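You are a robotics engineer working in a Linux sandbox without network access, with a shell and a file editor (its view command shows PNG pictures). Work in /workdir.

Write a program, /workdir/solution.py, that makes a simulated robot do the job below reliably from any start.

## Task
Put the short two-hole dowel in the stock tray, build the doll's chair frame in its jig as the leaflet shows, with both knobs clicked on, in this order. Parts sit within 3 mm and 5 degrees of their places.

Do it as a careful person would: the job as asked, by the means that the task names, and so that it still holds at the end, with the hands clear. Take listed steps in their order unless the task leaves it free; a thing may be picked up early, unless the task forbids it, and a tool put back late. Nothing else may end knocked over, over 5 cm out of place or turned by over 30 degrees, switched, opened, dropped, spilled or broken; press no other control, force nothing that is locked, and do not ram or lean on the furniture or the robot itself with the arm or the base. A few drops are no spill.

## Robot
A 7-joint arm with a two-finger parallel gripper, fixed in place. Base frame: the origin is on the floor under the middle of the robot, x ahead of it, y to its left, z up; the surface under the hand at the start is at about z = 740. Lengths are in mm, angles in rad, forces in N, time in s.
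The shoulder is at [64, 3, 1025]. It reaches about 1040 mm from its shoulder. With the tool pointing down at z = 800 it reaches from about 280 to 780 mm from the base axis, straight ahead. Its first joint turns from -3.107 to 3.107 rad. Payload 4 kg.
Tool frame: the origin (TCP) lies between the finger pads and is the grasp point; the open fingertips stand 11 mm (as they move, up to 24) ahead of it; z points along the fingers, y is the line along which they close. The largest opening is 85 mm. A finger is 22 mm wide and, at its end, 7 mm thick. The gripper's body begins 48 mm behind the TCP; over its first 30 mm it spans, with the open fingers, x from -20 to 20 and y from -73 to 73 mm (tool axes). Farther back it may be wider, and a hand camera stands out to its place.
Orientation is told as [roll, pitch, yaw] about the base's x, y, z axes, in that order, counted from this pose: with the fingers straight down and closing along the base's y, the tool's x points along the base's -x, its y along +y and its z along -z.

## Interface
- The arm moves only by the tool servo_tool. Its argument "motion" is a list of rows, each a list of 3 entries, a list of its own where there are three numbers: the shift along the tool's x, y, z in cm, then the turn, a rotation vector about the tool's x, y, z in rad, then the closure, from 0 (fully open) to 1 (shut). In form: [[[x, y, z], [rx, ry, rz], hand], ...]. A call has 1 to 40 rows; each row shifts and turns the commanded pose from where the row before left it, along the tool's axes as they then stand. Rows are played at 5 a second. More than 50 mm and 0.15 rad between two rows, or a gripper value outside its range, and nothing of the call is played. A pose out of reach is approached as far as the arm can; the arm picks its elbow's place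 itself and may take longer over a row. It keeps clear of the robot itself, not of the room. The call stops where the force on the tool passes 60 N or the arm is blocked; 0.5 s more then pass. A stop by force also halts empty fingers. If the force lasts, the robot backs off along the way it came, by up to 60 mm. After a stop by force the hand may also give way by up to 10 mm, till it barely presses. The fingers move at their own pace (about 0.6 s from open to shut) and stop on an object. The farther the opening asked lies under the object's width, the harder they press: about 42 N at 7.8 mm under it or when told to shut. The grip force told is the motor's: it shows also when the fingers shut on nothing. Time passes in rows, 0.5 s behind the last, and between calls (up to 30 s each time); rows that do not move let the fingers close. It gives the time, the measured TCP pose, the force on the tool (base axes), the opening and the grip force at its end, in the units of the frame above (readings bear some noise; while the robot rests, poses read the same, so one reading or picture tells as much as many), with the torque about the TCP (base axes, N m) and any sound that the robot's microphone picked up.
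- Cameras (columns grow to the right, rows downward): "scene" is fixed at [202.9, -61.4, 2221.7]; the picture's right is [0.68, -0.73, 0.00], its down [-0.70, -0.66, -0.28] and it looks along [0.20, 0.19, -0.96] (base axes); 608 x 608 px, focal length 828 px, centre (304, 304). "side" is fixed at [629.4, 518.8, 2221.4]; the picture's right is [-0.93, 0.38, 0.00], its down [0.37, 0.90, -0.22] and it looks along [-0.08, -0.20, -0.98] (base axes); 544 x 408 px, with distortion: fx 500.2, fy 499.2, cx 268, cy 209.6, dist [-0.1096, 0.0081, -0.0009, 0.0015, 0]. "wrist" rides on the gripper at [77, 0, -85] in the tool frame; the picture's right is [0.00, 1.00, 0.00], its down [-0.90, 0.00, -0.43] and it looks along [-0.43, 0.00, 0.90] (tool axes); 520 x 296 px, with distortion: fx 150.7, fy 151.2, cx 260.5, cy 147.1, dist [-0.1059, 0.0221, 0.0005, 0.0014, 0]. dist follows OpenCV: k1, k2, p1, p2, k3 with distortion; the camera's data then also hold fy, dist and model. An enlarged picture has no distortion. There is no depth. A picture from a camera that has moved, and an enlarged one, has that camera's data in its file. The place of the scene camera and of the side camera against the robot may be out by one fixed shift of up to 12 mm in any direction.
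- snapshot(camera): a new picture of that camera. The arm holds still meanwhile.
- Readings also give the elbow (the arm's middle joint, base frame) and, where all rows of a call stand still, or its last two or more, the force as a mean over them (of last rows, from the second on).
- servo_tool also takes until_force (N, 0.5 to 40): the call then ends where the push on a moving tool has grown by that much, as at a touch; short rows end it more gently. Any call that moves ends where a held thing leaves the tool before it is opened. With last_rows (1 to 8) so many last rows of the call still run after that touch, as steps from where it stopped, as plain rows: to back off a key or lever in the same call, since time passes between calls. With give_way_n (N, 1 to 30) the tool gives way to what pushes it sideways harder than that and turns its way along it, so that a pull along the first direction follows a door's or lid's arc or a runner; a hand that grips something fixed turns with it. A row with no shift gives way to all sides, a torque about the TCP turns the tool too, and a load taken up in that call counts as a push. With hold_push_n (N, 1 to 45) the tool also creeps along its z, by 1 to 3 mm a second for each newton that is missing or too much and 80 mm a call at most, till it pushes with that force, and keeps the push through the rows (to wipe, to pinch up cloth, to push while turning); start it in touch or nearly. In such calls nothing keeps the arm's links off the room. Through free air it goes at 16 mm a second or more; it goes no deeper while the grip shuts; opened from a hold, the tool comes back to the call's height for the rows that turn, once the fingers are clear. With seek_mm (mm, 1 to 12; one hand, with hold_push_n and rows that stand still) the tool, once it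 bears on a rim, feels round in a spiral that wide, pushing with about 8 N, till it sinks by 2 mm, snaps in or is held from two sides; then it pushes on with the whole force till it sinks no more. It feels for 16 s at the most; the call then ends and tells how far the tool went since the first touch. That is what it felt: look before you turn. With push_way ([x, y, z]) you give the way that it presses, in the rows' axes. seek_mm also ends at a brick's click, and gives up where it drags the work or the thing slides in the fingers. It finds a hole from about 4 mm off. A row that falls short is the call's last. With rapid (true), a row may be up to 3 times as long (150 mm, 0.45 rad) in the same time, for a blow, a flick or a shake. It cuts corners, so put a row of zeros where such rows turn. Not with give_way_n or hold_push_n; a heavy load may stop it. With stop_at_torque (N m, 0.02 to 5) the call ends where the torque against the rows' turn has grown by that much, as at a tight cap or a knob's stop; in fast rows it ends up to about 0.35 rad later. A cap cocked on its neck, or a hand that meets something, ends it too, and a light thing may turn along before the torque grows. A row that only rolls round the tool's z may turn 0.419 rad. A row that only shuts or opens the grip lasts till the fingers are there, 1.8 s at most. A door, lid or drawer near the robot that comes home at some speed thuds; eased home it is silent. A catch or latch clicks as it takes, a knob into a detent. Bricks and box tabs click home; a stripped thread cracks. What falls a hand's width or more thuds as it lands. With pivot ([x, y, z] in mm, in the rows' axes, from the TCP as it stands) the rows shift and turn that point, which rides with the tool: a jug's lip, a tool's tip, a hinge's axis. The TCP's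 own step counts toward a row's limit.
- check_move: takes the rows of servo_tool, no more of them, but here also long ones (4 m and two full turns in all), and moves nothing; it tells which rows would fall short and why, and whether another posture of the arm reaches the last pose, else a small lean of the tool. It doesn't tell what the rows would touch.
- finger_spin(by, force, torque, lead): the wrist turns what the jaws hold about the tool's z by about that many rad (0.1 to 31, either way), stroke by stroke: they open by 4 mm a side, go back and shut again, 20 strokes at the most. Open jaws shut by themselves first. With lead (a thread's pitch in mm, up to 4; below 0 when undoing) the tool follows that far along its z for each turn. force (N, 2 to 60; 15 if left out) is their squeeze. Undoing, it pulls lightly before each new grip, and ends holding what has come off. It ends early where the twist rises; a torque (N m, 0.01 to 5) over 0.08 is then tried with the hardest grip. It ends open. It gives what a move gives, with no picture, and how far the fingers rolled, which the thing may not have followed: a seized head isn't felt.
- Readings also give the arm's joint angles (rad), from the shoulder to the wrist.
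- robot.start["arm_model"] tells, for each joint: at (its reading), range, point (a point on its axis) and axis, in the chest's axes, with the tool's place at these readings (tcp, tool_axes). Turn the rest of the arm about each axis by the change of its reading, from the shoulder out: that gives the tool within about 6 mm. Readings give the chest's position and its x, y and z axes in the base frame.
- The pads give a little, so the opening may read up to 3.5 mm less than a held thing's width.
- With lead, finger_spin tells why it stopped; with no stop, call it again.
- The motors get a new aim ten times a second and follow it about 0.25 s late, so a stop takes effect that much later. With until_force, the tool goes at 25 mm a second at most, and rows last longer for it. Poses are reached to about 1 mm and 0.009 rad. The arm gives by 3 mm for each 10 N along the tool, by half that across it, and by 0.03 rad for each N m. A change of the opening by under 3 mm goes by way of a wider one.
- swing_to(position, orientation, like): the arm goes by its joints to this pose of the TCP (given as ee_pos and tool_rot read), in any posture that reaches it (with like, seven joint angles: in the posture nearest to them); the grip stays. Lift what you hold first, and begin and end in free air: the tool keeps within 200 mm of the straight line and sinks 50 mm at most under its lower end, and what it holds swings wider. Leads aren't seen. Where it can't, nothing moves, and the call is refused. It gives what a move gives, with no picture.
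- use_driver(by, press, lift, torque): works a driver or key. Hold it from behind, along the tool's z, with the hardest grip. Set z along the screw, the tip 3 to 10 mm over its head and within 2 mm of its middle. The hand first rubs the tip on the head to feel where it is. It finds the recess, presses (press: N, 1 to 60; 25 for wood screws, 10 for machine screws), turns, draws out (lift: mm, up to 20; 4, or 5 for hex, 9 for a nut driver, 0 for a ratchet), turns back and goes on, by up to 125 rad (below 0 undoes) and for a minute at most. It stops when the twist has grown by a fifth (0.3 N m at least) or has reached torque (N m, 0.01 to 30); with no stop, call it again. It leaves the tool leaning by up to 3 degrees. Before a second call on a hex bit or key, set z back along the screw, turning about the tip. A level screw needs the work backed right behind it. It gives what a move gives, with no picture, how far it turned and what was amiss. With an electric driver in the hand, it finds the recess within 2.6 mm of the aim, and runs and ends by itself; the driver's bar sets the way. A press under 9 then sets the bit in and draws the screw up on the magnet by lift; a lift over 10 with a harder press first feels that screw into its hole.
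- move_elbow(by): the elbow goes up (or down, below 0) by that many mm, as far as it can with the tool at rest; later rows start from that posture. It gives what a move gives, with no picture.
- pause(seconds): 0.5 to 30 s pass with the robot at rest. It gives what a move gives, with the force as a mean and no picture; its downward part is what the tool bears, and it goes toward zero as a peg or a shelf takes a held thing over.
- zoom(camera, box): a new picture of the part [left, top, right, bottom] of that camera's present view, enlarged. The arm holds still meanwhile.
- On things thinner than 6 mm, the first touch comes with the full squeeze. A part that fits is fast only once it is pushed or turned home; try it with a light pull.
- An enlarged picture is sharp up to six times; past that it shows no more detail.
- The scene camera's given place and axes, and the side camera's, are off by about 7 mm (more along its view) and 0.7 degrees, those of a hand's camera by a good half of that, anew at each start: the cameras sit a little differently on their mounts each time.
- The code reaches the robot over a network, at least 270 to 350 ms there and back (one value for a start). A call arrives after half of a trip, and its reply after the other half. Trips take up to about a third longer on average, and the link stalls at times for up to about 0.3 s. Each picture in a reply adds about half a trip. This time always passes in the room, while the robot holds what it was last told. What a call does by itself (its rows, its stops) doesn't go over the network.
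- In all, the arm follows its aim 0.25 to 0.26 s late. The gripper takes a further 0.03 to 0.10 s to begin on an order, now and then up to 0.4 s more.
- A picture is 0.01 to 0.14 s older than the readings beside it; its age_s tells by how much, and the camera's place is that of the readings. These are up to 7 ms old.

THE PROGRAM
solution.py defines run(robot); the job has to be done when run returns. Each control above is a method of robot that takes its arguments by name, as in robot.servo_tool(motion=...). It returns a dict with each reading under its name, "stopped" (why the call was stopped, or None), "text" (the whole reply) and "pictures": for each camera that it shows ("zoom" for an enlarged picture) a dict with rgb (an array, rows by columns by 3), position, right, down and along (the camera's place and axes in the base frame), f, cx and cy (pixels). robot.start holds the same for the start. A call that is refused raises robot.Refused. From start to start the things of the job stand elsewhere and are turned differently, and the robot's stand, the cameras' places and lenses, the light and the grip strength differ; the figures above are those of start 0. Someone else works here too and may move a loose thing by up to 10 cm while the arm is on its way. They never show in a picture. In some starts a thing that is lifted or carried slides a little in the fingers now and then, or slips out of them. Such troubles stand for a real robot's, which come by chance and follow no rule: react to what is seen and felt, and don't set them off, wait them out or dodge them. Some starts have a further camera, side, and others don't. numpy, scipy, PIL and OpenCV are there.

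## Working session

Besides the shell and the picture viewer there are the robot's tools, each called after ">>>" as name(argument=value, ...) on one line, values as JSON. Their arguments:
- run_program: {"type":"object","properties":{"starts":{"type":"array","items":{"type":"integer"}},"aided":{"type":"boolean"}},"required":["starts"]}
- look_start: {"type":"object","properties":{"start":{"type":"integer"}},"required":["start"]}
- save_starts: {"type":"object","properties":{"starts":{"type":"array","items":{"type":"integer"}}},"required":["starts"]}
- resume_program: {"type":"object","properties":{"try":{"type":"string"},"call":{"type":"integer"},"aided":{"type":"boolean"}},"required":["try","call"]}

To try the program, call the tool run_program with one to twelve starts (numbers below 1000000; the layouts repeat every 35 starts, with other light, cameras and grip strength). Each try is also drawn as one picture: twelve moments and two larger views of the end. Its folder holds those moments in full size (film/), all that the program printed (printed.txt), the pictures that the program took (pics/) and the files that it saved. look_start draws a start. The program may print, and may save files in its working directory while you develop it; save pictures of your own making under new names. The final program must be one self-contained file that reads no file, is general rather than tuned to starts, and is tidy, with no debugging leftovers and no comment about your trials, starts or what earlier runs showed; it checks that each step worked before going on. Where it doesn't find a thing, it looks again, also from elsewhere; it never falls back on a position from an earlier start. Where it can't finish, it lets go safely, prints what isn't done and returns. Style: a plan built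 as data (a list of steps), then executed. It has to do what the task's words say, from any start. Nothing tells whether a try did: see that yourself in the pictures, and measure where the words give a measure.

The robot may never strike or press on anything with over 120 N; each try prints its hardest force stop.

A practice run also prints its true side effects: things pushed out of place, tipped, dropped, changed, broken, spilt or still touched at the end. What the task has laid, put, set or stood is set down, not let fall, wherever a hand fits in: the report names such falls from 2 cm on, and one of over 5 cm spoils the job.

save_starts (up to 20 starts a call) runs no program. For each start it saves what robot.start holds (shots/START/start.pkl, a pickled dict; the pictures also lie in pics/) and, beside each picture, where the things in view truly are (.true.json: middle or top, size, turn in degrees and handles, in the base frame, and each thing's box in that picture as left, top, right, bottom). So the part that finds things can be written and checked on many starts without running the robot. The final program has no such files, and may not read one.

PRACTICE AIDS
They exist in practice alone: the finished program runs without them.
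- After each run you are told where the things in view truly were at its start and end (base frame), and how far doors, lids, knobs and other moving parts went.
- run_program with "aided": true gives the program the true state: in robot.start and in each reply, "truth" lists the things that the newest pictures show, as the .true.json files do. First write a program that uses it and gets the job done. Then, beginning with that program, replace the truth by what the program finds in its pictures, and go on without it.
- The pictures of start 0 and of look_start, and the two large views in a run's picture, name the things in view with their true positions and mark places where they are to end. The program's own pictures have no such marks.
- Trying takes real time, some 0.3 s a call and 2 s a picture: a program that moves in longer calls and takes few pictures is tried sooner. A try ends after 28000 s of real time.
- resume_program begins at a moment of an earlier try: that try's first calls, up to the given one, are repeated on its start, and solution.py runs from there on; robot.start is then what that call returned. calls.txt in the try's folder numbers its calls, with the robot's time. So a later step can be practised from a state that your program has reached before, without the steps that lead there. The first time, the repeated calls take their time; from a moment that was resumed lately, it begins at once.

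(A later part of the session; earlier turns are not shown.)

```bash
cd /workdir && cat src/60_bench.py src/70_plan.py
```

```text
# ---------------------------------------------------------------- knowing the bench

WHOLE_PICTURE = (0.0, 0.0, 1.0, 1.0)
PAST_THE_FINGERS = (0.2, 0.0, 0.8, 0.58)
SIGHT = unit([-0.1, 0.0, 1.0])  # in tool axes: the middle of what the camera sees past the fingers
BARS = (BAR, RAIL, DOWEL)
STOCK = ((TRAY, 1), (BAR, 3), (ROD, 2), (RACK, 1), (ORANGE_BEAD, 2), (GREEN_BEAD, 2), (SLEEVE, 2), (KNOB, 2))


class Eye:
    """The hand camera."""

    def __init__(self, robot, arm):
        self.robot, self.arm = robot, arm
        self.lens = robot.start["pictures"]["wrist"]
        self.size = np.array(self.lens["rgb"].shape[1::-1], float)
        axes = frame_on(self.lens["along"], self.lens["right"])
        self.mount = arm.pose.inverse() @ Pose(self.lens["position"], axes)

    def shoot(self, box):
        picture = self.robot.zoom(camera="wrist", box=(np.tile(self.size, 2) * box).tolist())["pictures"]["zoom"]
        return View(picture, self.arm.pose, self.arm.opening, self.mount)

    def close_up(self, points, margin):
        """A picture that takes in the points with a margin in mm round them."""
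        local = (self.arm.pose @ self.mount).local(np.reshape(points, (-1, 3)))
        local[:, 2] = np.maximum(local[:, 2], NEAREST)
        local = (local[:, None] + corners((-margin, -margin, 0), (margin, margin, 0))).reshape(-1, 3)
        flat = local[:, :2] / local[:, 2:]
        square = np.minimum(np.sum(flat ** 2, 1, keepdims=True), 3)
        k1, k2 = self.lens["dist"][:2]
        pixels = flat * (1 + k1 * square + k2 * square ** 2) * self.lens["f"] + (self.lens["cx"], self.lens["cy"])
        low, high = (pixels / self.size).clip(0, 1).min(0), (pixels / self.size).clip(0, 1).max(0)
        half = max((high - low).max() / 2, 1 / 12)
        middle = ((low + high) / 2).clip(half, 1 - half)
        return self.shoot(np.clip([*(middle - half), *(middle + half)], 0, 1))

    def aimed_at(self, target, distance, R):
        return Pose(target - R @ (distance * SIGHT + self.mount.p), R)

    def calibrate(self, sightings):
        """Finds the camera's true place on the hand, and the jig's, from where each view shows the jig."""
        jig = standing(azimuth_of(sightings[0][1].R[:, 0])).shifted(sightings[0][1].p)
        found = [(view, edges(view, JIG, pose, 0.7, view.hidden)) for view, pose in sightings]

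        def guess(x):
            return self.mount @ Pose(x[:3], turn(x[3:6])), Pose(jig.p + x[6:9], turn(x[9] * UP) @ jig.R)

        def misses(x):
            mount, pose = guess(x)
            result = []
            for view, (points, normals, targets, distinct, _) in found:
                view.camera = view.tool @ mount
                result.append(distinct * np.sum(normals * (targets - view.project(pose.place(points))), 1))
            return np.concatenate(result + [x[:6] / (8, 8, 8, 0.015, 0.015, 0.015)])

        rough = least_squares(misses, np.zeros(10), x_scale="jac").x
        self.mount, pose = guess(least_squares(misses, rough, loss="soft_l1", f_scale=0.3, x_scale="jac").x)
        return pose


@dataclass
class Way:
    """A pose that the arm can take, the posture for it and what it costs."""
    pose: Pose
    posture: np.ndarray
    cost: float


class Bench:
    """The table and what is on it, and the arm's way round it."""

    def __init__(self, robot):
        self.arm = Arm(robot)
        self.eye = Eye(robot, self.arm)
        self.scene = robot.start["pictures"]["scene"]
        self.table = self.jig = None
        self.things = []
        self.load = None  # the thing in the fingers, with its pose in tool axes
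        self.headroom = TABLE_Z + 200  # what has not been seen is taken to reach this high

    def loose(self, *shapes):
        return [thing for thing in self.things if thing.shape in shapes and not thing.fixed]

    def solids(self, *ignored):
        return (self.table.walls() if self.table else []) + [
            solid for thing in self.things if thing not in ignored for solid in thing.solids()]

    def travel(self, ways):
        """Goes by the cheapest of the ways that has a clear route, and returns it."""
        skin = np.vstack([hand_skin(self.arm.opening)] + ([self.load.skin()] if self.load else []))
        solids = self.solids() + [half_space(self.headroom * UP, UP)]
        if self.arm.room(self.arm.q[None], skin, solids)[0] < 10:
            self.arm.edge_away(skin, solids)
        ways = sorted(ways, key=lambda way: way.cost + EFFORT * self.arm.effort(way.posture))
        for way in islice((way for way in ways if self.arm.room(way.posture[None], skin, solids)[0] > 10), 40):
            route = self.arm.route(way.posture, skin, solids)
            if route and self.arm.swing(route, way.pose):
                return way
        raise Trouble("there is no clear way to go")

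    def go_to_one_of(self, poses, costs):
        p, R = np.array([[pose.p] for pose in poses]), np.array([[pose.R] for pose in poses])
        self.travel([Way(poses[index], q[0], costs[index] + cost) for index, q, cost in self.arm.postures(p, R)])
        self.arm.rest()

    def look_from(self, target, distance, slant=0.0, azimuth=None):
        """Brings the camera to look at the target, about as far and as tilted as asked."""
        poses, costs = [], []
        for heading, tilt, stretch in product(np.arange(-180, 180, 15) * DEG, np.arange(-15, 61, 15) * DEG,
                                              (1, 1.25, 1.6)):
            poses.append(self.eye.aimed_at(target, distance * stretch, hand_frame(heading, tilt)))
            astray = 0 if azimuth is None else angle_between(level(heading), level(azimuth))
            costs.append(5 * abs(tilt - slant) + 4 * (stretch - 1) + 1.5 * astray)
        self.go_to_one_of(poses, costs)

    def look_at_frame(self, slant):
        """Brings the camera over the jig, with the jig lying across the picture."""
        across, middle = azimuth_of(self.jig.pose.R[:, 1]), self.jig.pose.place(2 * ROD_HALF * UP)
        choices = list(product((0, np.pi), (0, -25 * DEG, 25 * DEG), (0, 15 * DEG)))
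        self.go_to_one_of([self.eye.aimed_at(middle, 195, hand_frame(across + half_turn + swerve, slant + tilt))
                           for half_turn, swerve, tilt in choices],
                          [1.4 * abs(swerve) + 1.2 * tilt for _, swerve, tilt in choices])

    def coloured(self, view):
        hulls = [thing.pose.place(hull) for thing in self.things for hull in thing.shape.hulls]
        view.learn_colours(self.table.grid(0, 6), view.hidden | view.cover(hulls, 2.0))
        return view

    def masks(self, views, thing=None):
        """What hides or blurs this thing's outline in each view; without a thing, all that is known."""
        def matters(other, hull, view):
            if thing is None:
                return other.shape not in (JIG, TRAY)
            if other.shape in (JIG, TRAY, LEAFLET):
                return other.distance(np.linspace(view.camera.p, thing.pose.p, 100)).min() < 6
            same_wood = thing.shape is KNOB and other.shape is RAIL
            return same_wood or hull[:, 2].max() > thing.pose.p[2] + 5

        others = [(other, other.pose.place(hull)) for other in self.things if other is not thing
                  for hull in other.shape.hulls]
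        carried = [self.load.pose.place(hull) for hull in self.load.shape.hulls] if self.load else []
        return [view.hidden | view.cover([hull for other, hull in others if matters(other, hull, view)]
                                         + [view.tool.place(hull) for hull in carried], 1.0) for view in views]

    def survey(self):
        """Finds everything on the table, and calibrates the camera on the way."""
        views = self.find_bearings() + self.jig_views() + self.table_views()
        self.calibrate(views)
        leaflet = self.loose(LEAFLET)[0]
        leaflet.pose = find_leaflet(views, self.table) or leaflet.pose
        self.take_stock(views, self.table)
        self.headroom = self.table.pose.p[2] + 55

    def find_bearings(self):
        """Finds table, leaflet and jig from high above the place that the scene camera is aimed at."""
        eye, along = self.scene["position"], self.scene["along"]
        near = eye + along * (TABLE_Z - eye[2]) / along[2]
        base = self.arm.kin.shoulder
        outward = azimuth_of(near - base)
        for reach, sideways in ((460, 0), (400, 0.2), (500, -0.2)):
            views = []
            place = base + reach * level(outward + sideways) + (TABLE_Z + 340 - base[2]) * UP
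            for tilt in (0.55, 0.2):
                self.go_to_one_of([Pose(place, hand_frame(outward, tilt))], [0])
                view = self.eye.shoot(WHOLE_PICTURE)
                view.learn_colours(Table(Pose(near, np.eye(3)), np.array([220, 220])).grid(0, 10), view.hidden)
                views.append(view)
            table = find_table(views, near, base)
            leaflet = find_leaflet(views, table)
            self.things = [Thing(LEAFLET, leaflet)] if leaflet else []
            jig = locate(views, self.masks(views), table, table, JIG)
            if jig and leaflet and table.half.min() > 300:
                self.table, self.jig = table, Thing(JIG, jig, fixed=True)
                self.things.append(self.jig)
                self.headroom = TABLE_Z + 80
                return views
        raise Trouble("table, leaflet and jig were not found")

    def jig_views(self):
        """Pictures of the jig from above and from two sides."""
        outward = azimuth_of(self.jig.pose.p - self.arm.kin.shoulder)
        views = []
        for heading, slant, distance in ((0, 0, 200), (-70, 45, 250), (70, 45, 250)):
            self.look_from(self.jig.pose.place(JIG_HEIGHT * UP), distance, slant * DEG, outward + heading * DEG)
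            views.append(self.coloured(self.eye.close_up(self.jig.pose.place(JIG.hulls[0]), 15)))
        return views

    def table_views(self):
        """Pictures that cover the table."""
        views = []
        for x, y in ((-0.62, 0.25), (-0.62, -0.55), (0, -0.55), (0, 0.05), (0.62, 0.2), (0.62, -0.55)):
            self.look_from(self.table.pose.place((*(self.table.half * (x, y)), 0)), 380)
            views.append(self.coloured(self.eye.shoot(PAST_THE_FINGERS)))
        return views

    def views_round(self, place, distance, azimuth=None):
        """Pictures of a place from above and from either side of the azimuth."""
        azimuth = azimuth_of(place - self.arm.kin.shoulder) if azimuth is None else azimuth
        views = []
        for slant, side in ((0, None), (30, 1), (30, -1)):
            self.look_from(place, distance, slant * DEG, side and azimuth + side * np.pi / 2)
            views.append(self.coloured(self.eye.shoot(PAST_THE_FINGERS)))
        return views

    def calibrate(self, views):
        """Calibrates the camera on all the views that show the jig well."""
        sightings = [(view, self.sight_jig(view)) for view in views]
        sightings = [(view, found.pose) for view, found in sightings if found.support > 0.7 and found.count > 80]
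        if len(sightings) < 4:
            raise Trouble("the jig is not clear enough in the pictures to calibrate the camera on")
        self.jig.pose = self.eye.calibrate(sightings)
        self.table.pose.p[2] = self.jig.pose.p[2]
        for view in views:
            view.mount_camera(self.eye.mount)

    def sight_jig(self, view):
        stances = [standing(azimuth_of(self.jig.pose.R[:, 0]) + change * DEG) for change in range(-4, 5, 2)]
        found = search([view], [view.hidden], self.table.around(self.jig.pose.p, 170), JIG, stances, [24], 1)
        spread = np.array([10, 10, 10, 0.02, 0.02, 0.03])
        return max((fit([view], JIG, pose, spread, reach) for pose in [self.jig.pose] + [p for _, p in found]
                    for reach in (4, 8)), key=lambda option: option.support * option.count)

    def missing(self):
        """The shapes of the things that should be on the table, but whose place is not known."""
        known = [thing.shape for thing in self.things + [self.load] if thing]
        known = [BAR if shape in BARS else shape for shape in known]
        return [shape for shape, count in STOCK for _ in range(count - known.count(shape))]

    def take_stock(self, views, area):
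        """Adds the missing things that the views show in the area."""
        for shape in self.missing():
            pose = locate(views, self.masks(views), self.table, area, shape)
            if pose:
                thing = Thing(shape, pose)
                if shape is BAR:
                    thing.shape, thing.pose = find_holes(views, self.masks(views, thing), pose)
                self.things.append(thing)

    def tell_bars_apart(self):
        for bar in self.loose(BAR):
            views = self.views_round(bar.pose.p, 260, azimuth_of(bar.pose.axis))
            hidden = self.masks(views, bar)
            bar.shape, bar.pose = find_holes(views, hidden, refit(views, hidden, BAR, bar.pose, 9).pose)

    def search_for(self, shape, place=None):
        """Looks for missing things of this shape, first round the place, then all over the table."""
        shape = BAR if shape in BARS else shape
        if place is not None and shape in self.missing():
            area = self.table.around(place, 260)
            self.take_stock(self.views_round(area.pose.p, 330), area)
        if shape in self.missing():
            self.take_stock(self.table_views(), self.table)

    def find_again(self, things):
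        """Forgets where these things were and looks for them."""
        self.things = [thing for thing in self.things if thing not in things]
        for thing in things:
            self.search_for(thing.shape, thing.pose.p)

    def gone_from_view(self, but):
        """The loose things, but for one, that a picture from here shows to have left their places."""
        view = self.coloured(self.eye.shoot(WHOLE_PICTURE))
        gone = []
        for thing in self.loose(TRAY, *BARS, ROD, ORANGE_BEAD, GREEN_BEAD, SLEEVE, KNOB):
            share, seen = colour_share([view], self.masks([view], thing), thing.shape, thing.pose)
            near = length(thing.pose.p - view.camera.p) < 400
            if near and seen > max(2 * thing.shape.radius * thing.shape.half, 250) and share < 0.25:
                gone.append(thing)
        return [thing for thing in gone if thing is not but]

    def measure(self, thing, play=0):
        """Fits a thing to a close picture from here; a lying one may have rolled by play."""
        view = self.eye.close_up(thing.pose.place(np.vstack(thing.shape.hulls)), 12 + play)
        views = [self.coloured(view) if thing.shape is TRAY else view]
        hidden = self.masks(views, thing)
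        starts = [thing.pose.shifted(roll * thing.pose.R[:, 1]) for roll in range(-play, play + 1, 7)]
        return max((refit(views, hidden, thing.shape, start, 4, rise=0.3) for start in starts),
                   key=lambda found: found.support)

    def seen_in_place(self, thing, least_support, play=0):
        """The thing's pose measured anew, if a close picture shows it where it should be."""
        seen = self.measure(thing, play)
        return seen.pose if seen.support > least_support and length(seen.pose.p - thing.pose.p) < 5 + play else None

    def seen_to_be_gone(self, thing):
        """Whether the thing's place is in plain view from here, and the thing is not in it."""
        seen = self.measure(thing)
        return seen.count > 80 and (seen.support < 0.5 or length(seen.pose.p - thing.pose.p) > 5)

    def confirm(self, thing):
        """Makes sure from here that the thing and its neighbours are where they were."""
        gone = self.gone_from_view(but=thing)
        pose = self.seen_in_place(thing, 0.5 if thing.shape is TRAY else 0.8)
        if not pose:
            gone.insert(0, thing)
        if gone:
            self.find_again(gone)
            raise Trouble("the %s was not where it had been" % gone[0].shape.name)
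        thing.pose = pose

# ---------------------------------------------------------------- choosing grips

FINGER_GAP = 3.5  # between each open finger and the thing
LEAST_ROOM = 2.4
RAIL_PLAY = 0.025
LEEWAY = -0.025  # the play that a plan may lose on the way
LEAST_ABOVE_TABLE = 1.7
PICK_RISE = 80.0
SLIDE_IN = 22.0  # the last stretch to a grip, along the pads
INNER_HOLE = (RAIL_RADIUS, 0, SOCKET_X)


@dataclass
class Grip:
    pose: Pose  # the thing's, in tool axes
    cost: float


@dataclass
class Hold(Way):
    """A way to have a gripped thing at a pose; the way's own pose is straight above that."""
    grip: Grip = None
    tool: Pose = None
    thing: Thing = None


def open_for(shape):
    return 2 * (shape.radius + FINGER_GAP)


def grip_pose(lean, roll, along, x, z):
    """A thing whose axis leans from the wrist towards the camera, and crosses the pads at (x, z)."""
    R = turn([0, np.pi - lean, 0]) @ turn(roll * UP)
    return Pose(np.array([x, 0, z]) - along * R[:, 2], R)


def grips_for(shape, purpose):
    """The grips worth trying, best first, to "fit" a thing in, to "move" it or to "drag" it."""
    final = purpose == "fit"
    if shape in BARS:
        leans, best_lean = (45, 60, 72, 82, 90, 98, 108, 120, 135), 90
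        places = (75, -75, 100, -100, 115, -115, 128, -128) if purpose == "drag" else (
            0, -6, 6, -13, 13, -22, 22, -34, 34)
    elif shape is ROD:
        leans, best_lean, places = (55, 65, 75, 85, -65, -75), 70, (10, 20, 30, -10, -30, 75)
    elif shape is KNOB:
        leans, best_lean, places = (0, 15, 30, 45, 60, 75, -15, -30), 20, (0, 3)
    else:
        leans, best_lean = (0, 15, 30, 42, 53, 60, 70, -40, -50), 45
        places = (8, 22, -8) if shape is SLEEVE else (0,)
    rolls = (0, -8, 8, -16, 16, -21, 21, -26, 26, -34, 34) if shape is RAIL and final else (0,)
    shallow = shape in BARS and not final  # a far bar may be only within reach of the fingertips
    pad_points = list(product((0,) if shape.half > 30 else (0, -4.5, 4.5),
                              (9, 14, 17.5, 19.5, 22) + (20.7, 22.8, 24.3) * shallow))
    grips = []
    for lean, roll, along, (x, z) in product(np.array(leans) * DEG, np.array(rolls) * DEG, places, pad_points):
        pose = grip_pose(lean, roll, along, x, z)
        beyond = fingertip(2 * shape.radius) - z
        margin = min(beyond, 11 - abs(x))
        if shape.half > 30:
            margin = beyond * abs(np.sin(lean)) + (7 if shallow else 5) * abs(np.cos(lean))
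        if margin < (2.9 if shallow else 4) or (shape is RAIL and final and not in_view(pose.place(INNER_HOLE))):
            continue
        cost = abs(lean - best_lean * DEG) + abs(roll) + abs(along - places[0]) / 60 + 5 / margin
        if shape is ROD and final:  # only its two ends together tell how it sits in the fingers
            cost += sum(2 for end in (-ROD_HALF, ROD_HALF) if not in_view(pose.place(end * UP)))
        grips.append(Grip(pose, cost))
    return sorted(grips, key=lambda grip: grip.cost)


def in_view(point):
    """Whether the camera sees a point, in tool axes, that is in line with the gap between the fingers."""
    return -60 * DEG < np.arctan2(point[0] - 77, point[2] + 85) < 13 * DEG


def likenesses(shape, pose, by_holes):
    """The poses in which a thing looks the same, or does so but for its holes."""
    ends = [pose] if shape in (ROD, KNOB) else [pose, pose @ END_FOR_END]
    if by_holes:
        return [end @ standing(roll) for end in ends for roll in (0, np.pi)]
    ends = [Pose(end.p, frame_on(end.axis, UP if abs(end.axis[2]) < 0.9 else None)) for end in ends]
    return [end @ standing(roll) for end in ends for roll in np.arange(0, 360, 4 if shape is RAIL else 10) * DEG]


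def aligned(pose, goal, by_holes=False):
    """The likeness of the goal that a thing at this pose reaches by the least turn."""
    if by_holes:
        return min(likenesses(RAIL, goal, True), key=lambda other: length(rotvec_of(pose.R.T @ other.R)))
    return Pose(goal.p, frame_on(goal.axis * np.sign(goal.axis @ pose.axis), pose.R[:, 0]))


class Planner:
    """Finds grips with which a thing can be both picked up and put where it is wanted."""

    def __init__(self, bench):
        self.bench, self.arm = bench, bench.arm

    def holds(self, thing, grips, poses, rise, costs=None, play=0.0):
        """All clear ways, by straight descent, to have the thing in one of the grips at one of the poses.

        play is an angle by which the hand must be free to swing there; below 0 it eases the margins.
        """
        R = np.einsum("vij,gkj->gvik", [pose.R for pose in poses], [grip.pose.R for grip in grips])
        p = np.array([pose.p for pose in poses]) - np.einsum("gvij,gj->gvi", R, [grip.pose.p for grip in grips])
        skin, solids = hand_skin(open_for(thing.shape)), self.bench.solids(thing)
        skin[:, 3] += play * length(skin[:, :3])
        g, v = np.nonzero((R[..., 2, 2] < -0.03) & (np.abs(R[..., 2, 1]) < 0.6))
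        p, R = p[g, v], R[g, v]
        lowest = p[:, 2] + (R[:, 2] @ skin[:, :3].T - skin[:, 3]).min(1) - self.bench.table.pose.p[2]
        room = np.where(lowest > (0 if thing.shape in BARS else LEAST_ABOVE_TABLE), np.inf, 0.0)
        room[length(p + R @ self.arm.kin.wrist_in_tool - self.arm.kin.shoulder) > self.arm.kin.reach] = 0
        for shift in (0 * UP, SLIDE_IN * way_out(R), rise / 2 * UP, rise * UP):
            keep = room > LEAST_ROOM
            room[keep] = np.minimum(room[keep], clearance((p + shift)[keep], R[keep], skin, solids))
        g, v, p, R, room, lowest = (values[room > LEAST_ROOM] for values in (g, v, p, R, room, lowest))
        if not len(g):
            return []
        heights = np.array([rise, rise / 2, 0])[:, None] * UP
        found = self.arm.postures(p[:, None] + heights, np.repeat(R[:, None], 3, axis=1))
        if not found:
            return []
        arm_room = self.arm.forearm_room(np.array([q[-1] for _, q, _ in found]), solids)
        extra = 8 / room + 1.2 * np.abs(R[:, 2, 1]) + (LEAST_ABOVE_TABLE - lowest).clip(0)
        extra += 0 if costs is None else np.array(costs)[v]
        return [Hold(Pose(p[i] + rise * UP, R[i]), q[0], cost + extra[i], grips[g[i]], Pose(p[i], R[i]), thing)
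                for (i, q, cost), free in zip(found, arm_room) if free > 15]

    def picks(self, thing, purpose, targets, rise, costs=None):
        """The ways to pick the thing up for one of the targets, with the cost of the whole move."""
        grips, by_holes = grips_for(thing.shape, purpose), thing.shape is RAIL and purpose == "fit"
        poses = likenesses(thing.shape, thing.pose, by_holes)
        askew = [4 * np.arccos(min(abs(pose.R[:, 0] @ thing.pose.R[:, 0]), 1)) * (thing.shape is RAIL) for pose in poses]
        batch = max(3000 // max(len(poses), len(targets)), 8)
        found = []
        for first in range(0, len(grips), batch):
            if found and min(pick.cost for pick in found) < grips[first].cost + 2.5:
                break
            picks = self.holds(thing, grips[first:first + batch], poses, PICK_RISE, askew)
            usable = list({id(pick.grip): pick.grip for pick in picks}.values())
            puts = self.holds(thing, usable, targets, rise, costs, RAIL_PLAY * by_holes) if usable else []
            for grip in usable:
                ends = [put for put in puts if put.grip is grip]
                postures, prices = np.array([put.posture for put in ends]), [put.cost for put in ends]
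                for pick in (pick for pick in picks if ends and pick.grip is grip):
                    pick.cost += grip.cost + np.min(prices + EFFORT * self.arm.effort(postures, pick.posture))
                    found.append(pick)
        return found

    def drag(self, bar):
        """A shift along the table that brings a hemmed-in bar's middle into the clear, and the grips for it."""
        solids, along = self.bench.solids(bar), np.linspace(0, 1, 12)[:, None]
        shifts = Table(Pose(np.zeros(3), self.bench.table.pose.R), np.array([160, 160])).grid(0, 8).reshape(-1, 3)

        def rooms(points):
            return np.array([solid.distance(points).min(-1) for solid in solids]) - RAIL_RADIUS

        axis = bar.pose.place(np.linspace(-RAIL_HALF, RAIL_HALF, 21)[:, None] * UP)
        passing = rooms(axis + (shifts[:, None] * along)[:, :, None])
        safe = (passing.min(2) >= np.minimum(passing[..., 0] - 0.5, 5)).all(0)
        safe &= self.bench.table.carries(bar.pose.p + shifts, 50)
        gain = np.minimum(rooms(axis[8:13] + shifts[:, None]).min(0), 28) - length(shifts) / 25
        picks = self.holds(bar, grips_for(bar.shape, "drag"), likenesses(bar.shape, bar.pose, False), PICK_RISE)
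        picks = sorted(picks, key=lambda pick: pick.cost + pick.grip.cost)[:40]
        skin = hand_skin(open_for(bar.shape))
        for shift in shifts[safe][np.argsort(-gain[safe])][:20]:
            paths = [(pick.tool.p + shift * along, np.tile(pick.tool.R, (len(along), 1, 1))) for pick in picks]
            clear = [pick for pick, (p, R) in zip(picks, paths) if clearance(p, R, skin, solids).min() > LEAST_ROOM]
            if clear:
                return shift, clear
        return None, []

    def free_places(self, thing):
        """Poses for a thing on a clear and handy part of the table, and what each one costs."""
        table, shape = self.bench.table, thing.shape
        spots = Table(table.pose, table.half - 60).grid(0, 35).reshape(-1, 3)
        solids = self.bench.solids(thing)
        outward = azimuth_of(self.bench.jig.pose.p - self.arm.kin.shoulder)
        stances = [(lying(outward + change * DEG, shape.radius), 0) for change in range(0, 180, 30)]
        if shape is ROD:
            stances = [(lying(outward + change * DEG, 9), 0) for change in range(0, 360, 60)]
        elif shape.half < 100:
            stances = [(standing(0, shape.half), 0)] + [(stance, 4) for stance, _ in stances[::3]]
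        places = []
        for stance, penalty in stances:
            along = np.linspace(-shape.half, shape.half, 9)[:, None] * stance.axis
            points = spots[:, None] + stance.p + along
            room = np.min([solid.distance(points).min(1) for solid in solids], axis=0) - shape.radius
            cost = (penalty + 60 / room.clip(1, 70) + np.abs(length(spots - self.arm.kin.shoulder) - 600) / 150
                    + length(spots - thing.pose.p) / 600)
            cost[~table.carries(points, 30).all(1) | (room < 14)] = np.inf
            places += [(stance.shifted(spots[i]), cost[i]) for i in np.argsort(cost)[:2] if np.isfinite(cost[i])]
        places = [(pose, cost + 4 * np.arccos(min(abs(pose.R[2, 0]), 1)) * (shape is RAIL))
                  for place, cost in places for pose in likenesses(shape, place, False)]
        if not places:
            raise Trouble("there is no free place on the table")
        return zip(*places)
```

```bash
cd /workdir && cat src/80_job.py; cat dev/log.py dev/build.sh
```

```text
# ---------------------------------------------------------------- the job

@dataclass(frozen=True)
class Step:
    text: str
    shape: Shape
    how: str  # "lay" in the tray, "stand" in a socket, "thread" on the rods or "click" on a tip
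    side: int  # -1 or 1 for one of the rods, 0 for both or neither
    foot: float  # how high above the table the part's underside comes to rest

    @property
    def depth(self):
        """How far the part sinks from where it first meets the tray, socket or rod."""
        return {"lay": TRAY_HEIGHT, "stand": JIG_HEIGHT}.get(self.how, TIP_HEIGHT) - self.foot

    @property
    def rise(self):
        """How high above its seat the part is brought in."""
        return {"lay": PICK_RISE, "stand": ROD_HALF + 45}.get(self.how, self.depth + 28)


def both(text, shape, how, foot):
    return [Step(text % which, shape, how, side, foot) for which, side in (("first", -1), ("second", 1))]


STACK = SOCKET_FLOOR + np.cumsum([ROD_FOOT, 25, 22, 68, 22])
TIP_HEIGHT = SOCKET_FLOOR + 2 * ROD_HALF

PLAN = [
    Step("put the two-hole dowel in the stock tray", DOWEL, "lay", 0, TRAY_FLOOR),
    *both("stand the %s rod in the jig", ROD, "stand", SOCKET_FLOOR),
    Step("thread the lower rail on by its inner holes", RAIL, "thread", 0, STACK[0]),
    *both("thread the %s orange bead on", ORANGE_BEAD, "thread", STACK[1]),
    *both("thread the %s sleeve on", SLEEVE, "thread", STACK[2]),
    *both("thread the %s green bead on", GREEN_BEAD, "thread", STACK[3]),
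    Step("thread the upper rail on by its inner holes", RAIL, "thread", 0, STACK[4]),
    *both("click the %s knob on", KNOB, "click", TIP_HEIGHT - KNOB_BORE),
]

SQUEEZE = 9.0  # how far under a thing's width the opening is asked
ATTEMPTS = 10
STROKES = 6
TRAY_PLAY = 21  # how far the dowel can roll to either side in the tray
PROBES = [(0, 0), (0, 0), (0, 1), (0, -1), (1, 0), (-1, 0), (0, 2), (0, -2)]  # across and along the pads


class Builder:
    """Carries out the steps."""

    def __init__(self, robot):
        self.bench = Bench(robot)
        self.arm, self.eye = self.bench.arm, self.bench.eye
        self.planner = Planner(self.bench)
        self.tips = {}  # where the tips of the standing rods were last seen
        self.taken_from = None  # where the load was picked up
        self.tried = []  # the poses from which the hand has reached for this step's part
        self.awkward = None  # a load that has given trouble before
        self.engaged = False  # whether the load is in its socket or on its rod
        self.delivered = False  # whether the step's part has been let go at its seat

    # ---- where things go

    def tray(self):
        self.bench.search_for(TRAY)
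        if not self.bench.loose(TRAY):
            raise Trouble("the tray was not found")
        return self.bench.loose(TRAY)[0]

    def seat(self, step):
        base = self.tray() if step.how == "lay" else self.bench.jig
        if step.shape in BARS:
            return base.pose @ lying(0, step.foot + RAIL_RADIUS)
        return base.pose @ standing(0, step.foot + step.shape.half).shifted([step.side * SOCKET_X, 0, 0])

    def seats(self, step):
        return likenesses(step.shape, self.seat(step), step.shape is RAIL)

    def entry(self, step):
        """The part's pose where it first meets the tray, socket or rod."""
        pose = self.seat(step).shifted(step.depth * UP)
        if step.how in ("lay", "stand"):
            return pose
        if step.side:
            return Pose(np.append(self.tips[step.side][:2], pose.p[2]), pose.R)
        middle, span = (self.tips[1] + self.tips[-1]) / 2, self.tips[1] - self.tips[-1]
        return lying(azimuth_of(span), 0).shifted(np.append(middle[:2], pose.p[2]))

    # ---- picking up

    def fetch(self, step):
        """Picks up a part for the step, or else moves one to a better place."""
        bench = self.bench
        if step.shape in BARS:
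            bench.search_for(BAR)
            bench.tell_bars_apart()
        elif not bench.loose(step.shape):
            bench.search_for(step.shape)
        parts = bench.loose(step.shape)
        if not parts:
            bench.find_again(bench.loose(BAR))
            raise Trouble("no %s was found" % step.shape.name)
        picks = [pick for part in parts for pick in self.planner.picks(part, "fit", self.seats(step), step.rise)]
        if picks:
            return self.pick_up(picks, step.shape is RAIL)
        if not any(self.relocate(part) for part in parts):
            bench.find_again(parts)
            raise Trouble("the %s cannot be gripped where it lies" % step.shape.name)
        raise Trouble("the %s had to be moved first" % step.shape.name)

    def relocate(self, part):
        """Carries a part to a better place, or drags a bar there by its end; tells whether it could."""
        places, costs = self.planner.free_places(part)
        picks = self.planner.picks(part, "move", places, PICK_RISE, costs)
        if picks:
            self.pick_up(picks)
            self.set_aside()
        elif part.shape in BARS:
            shift, picks = self.planner.drag(part)
            if picks:
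                self.take_hold(picks)
                self.arm.feel(self.arm.aim.shifted(shift + 0.5 * UP), force=6, step=3)
                self.leave_on_table()
        return bool(picks)

    def pick_up(self, picks, by_holes=False):
        pick = self.take_hold(picks, by_holes)
        mouths = [pick.thing.pose.place(curve.mean(0)) for curve, _, _ in pick.thing.shape.marks]
        for rack in self.bench.loose(RACK):
            if mouths and rack.distance(np.array(mouths)).min() < 5:
                self.work_loose(rack)
        self.arm.move(self.arm.aim.shifted(20 * UP), pick.pose, step=12)
        self.check_load()

    def take_hold(self, picks, by_holes=False):
        """Grips a thing in one of these ways, and returns that way."""
        bench, arm = self.bench, self.arm
        arm.grip(open_for(picks[0].thing.shape))
        for pick, pose in product(picks, self.tried):
            pick.cost += 3 * (length(pick.pose.p - pose.p) < 25 and length(rotvec_of(pose.R.T @ pick.pose.R)) < 0.5)
        pick = bench.travel(picks)
        self.tried.append(pick.pose)
        thing = pick.thing
        arm.rest()
        bench.confirm(thing)
        pose = aligned(pick.tool @ pick.grip.pose, thing.pose, by_holes)
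        if not self.planner.holds(thing, [pick.grip], [pose], PICK_RISE, play=LEEWAY):
            raise Trouble("seen from close by, the %s needs another grip" % thing.shape.name)
        tool = pose @ pick.grip.pose.inverse()
        arm.move(tool.shifted(45 * UP))
        out = way_out(tool.R)
        if not arm.feel(tool.shifted(SLIDE_IN * out), tool.shifted(6 * out), force=5, step=4):
            arm.feel(tool, force=4, step=1.2)
        if length(arm.pose.p - tool.p) > 2.6 or bench.seen_to_be_gone(thing):
            arm.move(arm.aim.shifted(SLIDE_IN * out), pick.pose)
            bench.find_again([thing] + bench.gone_from_view(but=thing))
            raise Trouble("the %s did not come between the fingers" % thing.shape.name)
        arm.grip(2 * thing.shape.radius - SQUEEZE)
        held = arm.pose.inverse() @ (thing.pose if thing.shape is RAIL else pose)
        bench.things.remove(thing)
        self.taken_from = thing.pose.p
        bench.load = Thing(BAR if thing.shape is DOWEL else thing.shape, held.shifted([0, -held.p[1], 0]))
        self.check_load()
        return pick

    def work_loose(self, rack):
        """Lifts the load a little. If the rack has caught in one of its holes, rolls it off stroke by stroke."""
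        bench, arm, load = self.bench, self.arm, self.bench.load
        tool, pose = arm.aim, arm.pose @ load.pose
        axis = pose.axis * np.sign(np.cross(pose.axis, UP) @ (rack.pose.p - pose.p))
        points = bench.table.around(pose.p, 200).grid(RACK_TOP, 2).reshape(-1, 3)
        points = points[rack.distance(points) < 4]
        for stroke in range(STROKES):
            before = self.eye.shoot(WHOLE_PICTURE)
            arm.move(arm.aim.shifted(14 * UP), step=3)
            if not rides_along(before, self.eye.shoot(WHOLE_PICTURE), points, bench.masks([before], rack)[0]):
                return
            arm.move(arm.aim.shifted(-14 * UP), step=3)
            arm.grip(open_for(load.shape))
            back, forth = (tool.swung(pose.p, side * 20 * DEG * axis) for side in (-1, 1))
            arm.feel(back.shifted(5.5 * stroke * np.cross(axis, UP)), force=6, step=4)
            arm.grip(0)
            arm.feel(forth.shifted(5.5 * (stroke + 1) * np.cross(axis, UP)), force=10, step=1)
            self.check_load()
        self.leave_on_table()
        raise Trouble("the %s is caught on the rack" % load.shape.name)

    def holding(self):
        return self.bench.load and -4.5 < self.arm.opening - 2 * self.bench.load.shape.radius < 2.5

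    def check_load(self):
        if not self.holding():
            raise Trouble("the %s is not in the fingers" % self.bench.load.shape.name)

    def measure_load(self):
        """Finds how the part sits in the fingers, from pictures of what tells most about it."""
        self.check_load()
        load, tool = self.bench.load, self.arm.pose
        pose = tool @ load.pose
        views = [self.eye.close_up(pose.place(np.vstack(load.shape.hulls)), 8)]
        spots = {ROD: (-ROD_HALF + 13,), RAIL: (SOCKET_X, -SOCKET_X)}.get(load.shape, ())
        views += [self.eye.close_up(pose.place(z * UP), 24) for z in spots]
        found = fit_held(views, load.shape, pose)
        if found.support < 0.5:
            raise Trouble("the %s cannot be made out in the fingers" % load.shape.name)
        load.pose = tool.inverse() @ found.pose

    # ---- putting down

    def carry_to(self, poses, rise, costs=None):
        """Brings the load straight above one of the poses, and returns that one."""
        load = self.bench.load
        raised = [pose.shifted(3 * UP) for pose in poses]
        hold = self.bench.travel(self.planner.holds(load, [Grip(load.pose, 0)], raised, rise - 3, costs, LEEWAY))
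        self.arm.rest()
        self.check_load()
        return (hold.tool @ load.pose).shifted(-3 * UP)

    def tool_for(self, pose, by_holes=False):
        """The tool's pose that brings the load to this pose."""
        load = self.bench.load
        return aligned(self.arm.pose @ load.pose, pose, by_holes) @ load.pose.inverse()

    def let_go(self, rise):
        """Opens the fingers and draws them up."""
        self.arm.grip(open_for(self.bench.load.shape))
        self.bench.load, self.engaged = None, False
        tool = self.arm.aim
        clear = tool.shifted(SLIDE_IN * way_out(tool.R))
        self.arm.move(clear, Pose(np.append(clear.p[:2], tool.p[2] + rise), tool.R), step=15)

    def leave_on_table(self):
        """Lets go of the load, and looks where it has come to rest."""
        thing = Thing(self.bench.load.shape, self.arm.pose @ self.bench.load.pose)
        self.let_go(PICK_RISE)
        self.bench.find_again([thing])

    def set_aside(self):
        """Sets the load down on a clear part of the table."""
        places, costs = self.planner.free_places(self.bench.load)
        tool = self.tool_for(self.carry_to(places, PICK_RISE, costs))
        if not self.arm.feel(tool.shifted(6 * UP), force=4, step=4):
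            self.arm.feel(tool.shifted(-15 * UP), force=3, step=1)
        self.leave_on_table()

    def fit_in(self, step):
        """Brings the load to its seat and lets go of it there."""
        self.carry_to(self.seats(step), step.rise)
        if step.how == "lay":
            self.bench.confirm(self.tray())
        if not any(self.enter(step, probe) for probe in PROBES):
            self.arm.move(self.tool_for(self.seat(step), step.shape is RAIL).shifted(step.rise * UP))
            self.awkward = self.bench.load
            raise Trouble("the %s did not go in" % step.shape.name)
        if step.how != "click":
            self.sink(step)
        self.delivered = True
        self.let_go(step.rise)

    def enter(self, step, probe):
        """Measures the load beside its way in and feels it past the mouth, or to its click; tells whether it went."""
        arm, jig, by_holes = self.arm, self.bench.jig.pose, step.shape is RAIL
        above = self.tool_for(self.entry(step), by_holes).shifted(18 * UP)
        towards_robot = jig.R[:, 1] * np.sign(jig.local(arm.kin.shoulder)[1])
        arm.move(above, above.shifted(30 * towards_robot * (step.how in ("thread", "click"))))
        self.measure_load()
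        offset = frame_on(UP, arm.pose.R[:, 1]) @ (*probe, 0) * (1.8 if step.how == "stand" else 2.6)
        tool = self.tool_for(self.entry(step), by_holes).shifted(offset)
        arm.move(tool.shifted(14 * UP), tool.shifted(5 * UP))
        weight, depth = arm.force[2], {RAIL: 7, KNOB: KNOB_BORE + 9}.get(step.shape, 12)
        touched = arm.feel(tool.shifted(-depth * UP), force=7, step=1.5)
        blocked = touched and arm.pose.p[2] > tool.p[2] - 0.7 * depth
        if step.how == "click":
            blocked = not arm.heard_a_click()
        elif step.shape in BARS and not blocked:  # a bar that rests on one end swings at a very light push
            arm.rest(5)
            blocked = arm.force[2] > weight + 1.3
        self.engaged = not blocked
        self.check_load()
        if blocked:
            arm.move(tool.shifted(10 * UP), step=5)
        else:
            self.bench.load.pose = self.bench.load.pose.shifted(-offset @ tool.R)
        return not blocked

    def sink(self, step):
        """Lowers the load to its seat. Where it binds, it is rocked until it has righted itself."""
        arm, load = self.arm, self.bench.load
        tool = self.tool_for(self.seat(step), step.shape is RAIL)
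        for force in (5, 5, 6, 8, 10, 12):
            bound = (arm.feel(tool.shifted(6 * UP), force=force, step=4)
                     or arm.feel(tool.shifted(-10 * UP), force=force, step=1.2))
            self.check_load()
            if not bound or arm.pose.p[2] < tool.p[2] + (4 if force < 6 else min(14, step.depth / 3)):
                return
            pose = arm.pose @ load.pose
            if step.shape is RAIL:
                arm.rock(pose.p, pose.axis, 4.5 * DEG)
            arm.rock(pose.p, arm.pose.R[:, 1], 2.5 * DEG)
        raise Trouble("the %s binds" % step.shape.name)

    def press_home(self, step):
        """Presses on a knob that has not clicked yet, with the shut fingertips."""
        arm = self.arm
        arm.grip(0)
        above = self.entry(step).p + (KNOB.half + fingertip(0) + 25) * UP
        poses = [Pose(above, hand_frame(heading, 0)) for heading in np.arange(0, 360, 30) * DEG]
        self.bench.go_to_one_of(poses, np.zeros(len(poses)))
        start = arm.aim
        arm.feel(start.shifted(-50 * UP), force=20, step=2)
        arm.move(start)
        arm.grip(open_for(KNOB))
        if not arm.heard_a_click():
            print("%s: no click was heard" % step.text)

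    # ---- checking

    def inspect(self, step):
        """Looks whether the step's part is in its seat, from a second side if the first leaves doubt."""
        bench = self.bench
        part = Thing(BAR if step.how == "lay" else step.shape, self.seat(step), fixed=True)
        bench.things.append(part)
        for slant in (40, 25) if step.how == "click" else (0, 35):
            if step.how == "lay":
                bench.look_from(part.pose.p, 260, slant * DEG, azimuth_of(part.pose.axis) + np.pi / 2)
            else:
                bench.look_at_frame(slant * DEG)
            pose = bench.seen_in_place(part, 0.6, TRAY_PLAY if step.how == "lay" else 0)
            if pose:
                return pose
        bench.things.remove(part)
        return None

    def see_tips(self, step, part):
        """Measures where the rods' tips are, now that the step's part stands at this pose."""
        if step.how in ("lay", "click"):
            return
        jig = self.bench.jig.pose
        for side in {step.side, *self.tips} - {0}:
            if step.foot == STACK[-1]:  # the upper rail leaves too little of them to see, but holds them
                self.tips[side] = part.p + side * SOCKET_X * part.axis * np.sign(part.axis @ jig.R[:, 0])
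                continue
            foot = jig @ standing(0, SOCKET_FLOOR).shifted([side * SOCKET_X, 0, 0])
            view = self.eye.close_up(foot.place(ROD_TIP.hulls[0]), 10)
            found = fit([view], ROD_TIP, foot, np.array([0.2, 0.2, 0.2, 0.02, 0.02, 0]), 5)
            self.tips[side] = (found.pose if found.support > 0.6 else foot).place(2 * ROD_HALF * UP)

    # ---- one step from start to end

    def carry_out(self, step):
        self.arm.sounds, self.tried = [], []
        for _ in range(ATTEMPTS):
            try:
                return self.attempt(step)
            except Trouble as why:
                print("%s: %s" % (step.text, why))
        raise Trouble("all attempts to %s failed" % step.text)

    def attempt(self, step):
        if self.bench.load:
            self.recover(step)
        if not self.delivered:
            if not self.bench.load:
                self.fetch(step)
            self.fit_in(step)
        if step.how == "click" and not self.arm.heard_a_click():
            self.press_home(step)
        seen = self.inspect(step)
        self.delivered = False
        if not seen:
            self.look_for_lost(step, self.seat(step).p)
            raise Trouble("the %s was not in its place" % step.shape.name)
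        self.see_tips(step, seen)

    def recover(self, step):
        """Frees the hand of a load that is lost or stuck, or that has been tried twice in this grip."""
        load = self.bench.load
        if self.engaged or not self.holding():
            place, seat = self.arm.pose.place(load.pose.p), self.seat(step).p
            self.delivered = length((place - seat)[:2]) < 15
            self.let_go(max(30, (seat[2] + step.rise if self.delivered else TABLE_Z + 100) - place[2]))
            if not self.delivered:
                self.look_for_lost(step, place)
        elif load is self.awkward:
            self.set_aside()
            self.look_for_lost(step, self.taken_from)
        self.awkward = load

    def look_for_lost(self, step, place):
        """Looks for a part that went astray between its pick and the place, and for the tray it was bound for."""
        self.bench.search_for(step.shape, (place + self.taken_from) / 2)
        if step.how == "lay":
            self.bench.find_again(self.bench.loose(TRAY))

    def stand_down(self):
        """Sets down whatever is still in the fingers: on a clear place or, failing that, straight below."""
        with suppress(Trouble):
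            if self.holding() and not self.engaged:
                self.set_aside()
        with suppress(Trouble):
            if self.holding():
                self.arm.feel(self.arm.aim.shifted((TABLE_Z - self.arm.aim.p[2]) * UP), force=4, step=3)
                self.let_go(PICK_RISE)


def run(robot):
    builder, remaining = Builder(robot), list(PLAN)
    try:
        builder.bench.survey()
        while remaining:
            builder.carry_out(remaining[0])
            remaining.pop(0)
    except Trouble as why:
        print("Stopped: %s. Not done: %s." % (why, "; ".join(step.text for step in remaining)))
        builder.stand_down()

# ---- development logging
import pickle as _pk, time as _time, traceback as _tb, functools as _ft
np.set_printoptions(precision=1, suppress=True, linewidth=200)
_LOG = []; _REC = []; _D = [0]; _T = [0.0]; _CALL = [0]
def _l(*a): _LOG.append('%6.1f #%-4d %s%s' % (_T[0], _CALL[0], '  ' * _D[0], ' '.join(str(x) for x in a)))
class _Proxy:
    def __init__(s, r): s.r = r; s.start = r.start; s.Refused = r.Refused; s.truth = None
    def __getattr__(s, n):
        f = getattr(s.r, n)
        def g(**k):
            try: r = f(**k)
            except s.r.Refused as e:
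                _l('REFUSED', n, e); raise
            _CALL[0] += 1; _T[0] = r.get('t', _T[0])
            if 'truth' in r: s.truth = r['truth']
            o = {a: b for a, b in k.items() if a not in ('motion', 'like', 'position', 'orientation', 'box', 'camera')}
            if n in ('zoom', 'snapshot'): _l('.', n, 'rec', len(_REC))
            else:
                ex = {a: b for a, b in r.items() if a not in ('t','ee_pos','tool_rot','ft_force','mean force','wrist_torque','grip_width','gripper_force','joint angles','stopped','text','pictures','truth','elbow','chest position','chest axes') and not a.startswith('joints allow')}
                _l('.', n, len(k.get('motion', [])), o or '', np.array(r['ee_pos']), 'F', np.array(r.get('mean force', r['ft_force'])), 'w', r['grip_width'], r['gripper_force'], r['stopped'] or '', ex or '')
                if r['stopped'] or ex: _TXT.append((_CALL[0], r['text']))
            return r
        return g
_TXT = []
def _show(x):
    if isinstance(x, Fit): return 'Fit(%s ax%s sup %.2f n%d)' % (x.pose.p, (x.pose.axis * 100), x.support, x.count)
    if isinstance(x, Thing): return '<%s %s>' % (x.shape.name, x.pose.p)
    if isinstance(x, Step): return x.text
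    if isinstance(x, Shape): return x.name
    if isinstance(x, Hold):
        G = x.grip.pose
        return 'Hold(lean %.0f roll %.0f p%s tilt %.0f yroll %.0f cost %.1f q%s)' % (np.degrees(np.arctan2(G.axis[0], -G.axis[2])), np.degrees(np.arcsin(G.R[1, 0])), G.p, np.degrees(np.arccos(-x.tool.R[2, 2])), np.degrees(np.arcsin(x.tool.R[2, 1])), x.cost, x.posture)
    if isinstance(x, Pose): return 'Pose(%s ax%s)' % (x.p, x.axis * 100)
    if isinstance(x, (list, tuple)): return '[%s]' % ', '.join(_show(y) for y in x) if len(x) < 4 else '[%d]' % len(x)
    if isinstance(x, (bool, np.bool_, int, float, np.ndarray, str)): return str(x)
    return ''
def _wrap(owner, name):
    f = owner[name] if isinstance(owner, dict) else getattr(owner, name)
    def g(*a, **k):
        _l('>', name, *[_show(x) for x in a]); _D[0] += 1; t0 = _time.process_time()
        try:
            r = f(*a, **k)
        except Trouble as e:
            _D[0] -= 1; _l('!', name, e); raise
        _D[0] -= 1; t0 = _time.process_time() - t0
        if r is not None or t0 > 3: _l('<', name, _show(r), 'cpu %.0f' % t0 if t0 > 3 else '')
        return r
    if isinstance(owner, dict): owner[name] = g
    else: setattr(owner, name, g)
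for _n, _f in list(vars(Builder).items()):
    if callable(_f) and not isinstance(_f, staticmethod) and not _n.startswith('_') and _n not in ('seats', 'seat', 'rise', 'entry', 'tray', 'holding', 'check_load', 'tool_for', 'depth'): _wrap(Builder, _n)
for _n in ('travel', 'survey', 'take_stock', 'find_again', 'gone_from_view', 'measure', 'search_for', 'confirm'): _wrap(Bench, _n)
_fit = fit
def fit(views, shape, pose, *a, **k):
    r = _fit(views, shape, pose, *a, **k)
    if shape is ROD_TIP: _l('tip', 0, round(r.support, 2), r.count, r.pose.place(2 * ROD_HALF * UP) - pose.place(2 * ROD_HALF * UP))
    return r
_wrap(Planner, 'picks'); _wrap(globals(), 'fit_held')
_B = []
_init = Builder.__init__
def _i(self, robot): _init(self, robot); _B.append(self)
Builder.__init__ = _i
def _state(b):
    P = lambda t: t and (t.shape.name, t.pose.p.copy(), t.pose.R.copy(), t.fixed)
    return dict(things=[P(t) for t in b.things], load=P(b.load), mount=(b.eye.mount.p, b.eye.mount.R), table=b.table and (b.table.pose.p.copy(), b.table.pose.R, b.table.half), tips=dict(_B[0].tips), call=_CALL[0])
def _sh(self, box):
    r = self.robot.zoom(camera="wrist", box=(np.tile(self.size, 2) * box).tolist())
    z = r["pictures"]["zoom"]
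    _REC.append(({k: v for k, v in self.arm.reply.items() if k not in ('pictures', 'text')}, z, _state(_B[0].bench), r.get('truth')))
    return View(z, self.arm.pose, self.arm.opening, self.mount)
Eye.shoot = _sh
_run = run
def run(robot):
    try: _run(_Proxy(robot))
    except Exception: print(_tb.format_exc()[-900:])
    finally:
        open('log.txt', 'w').write('\n'.join(_LOG) + '\n')
        open('texts.txt', 'w').write('\n'.join('#%d %s' % t for t in _TXT) + '\n')
        _pk.dump((robot.start, _REC, _state(_B[0].bench)), open('rec.pkl', 'wb'))
        print('t', _T[0], 'calls', _CALL[0], 'pics', len(_REC))
cd /workdir; if [ "$1" = final ]; then cat src/*.py > solution.py; else cat src/*.py dev/log.py > solution.py; fi; python -m py_compile solution.py && wc -l solution.py
```

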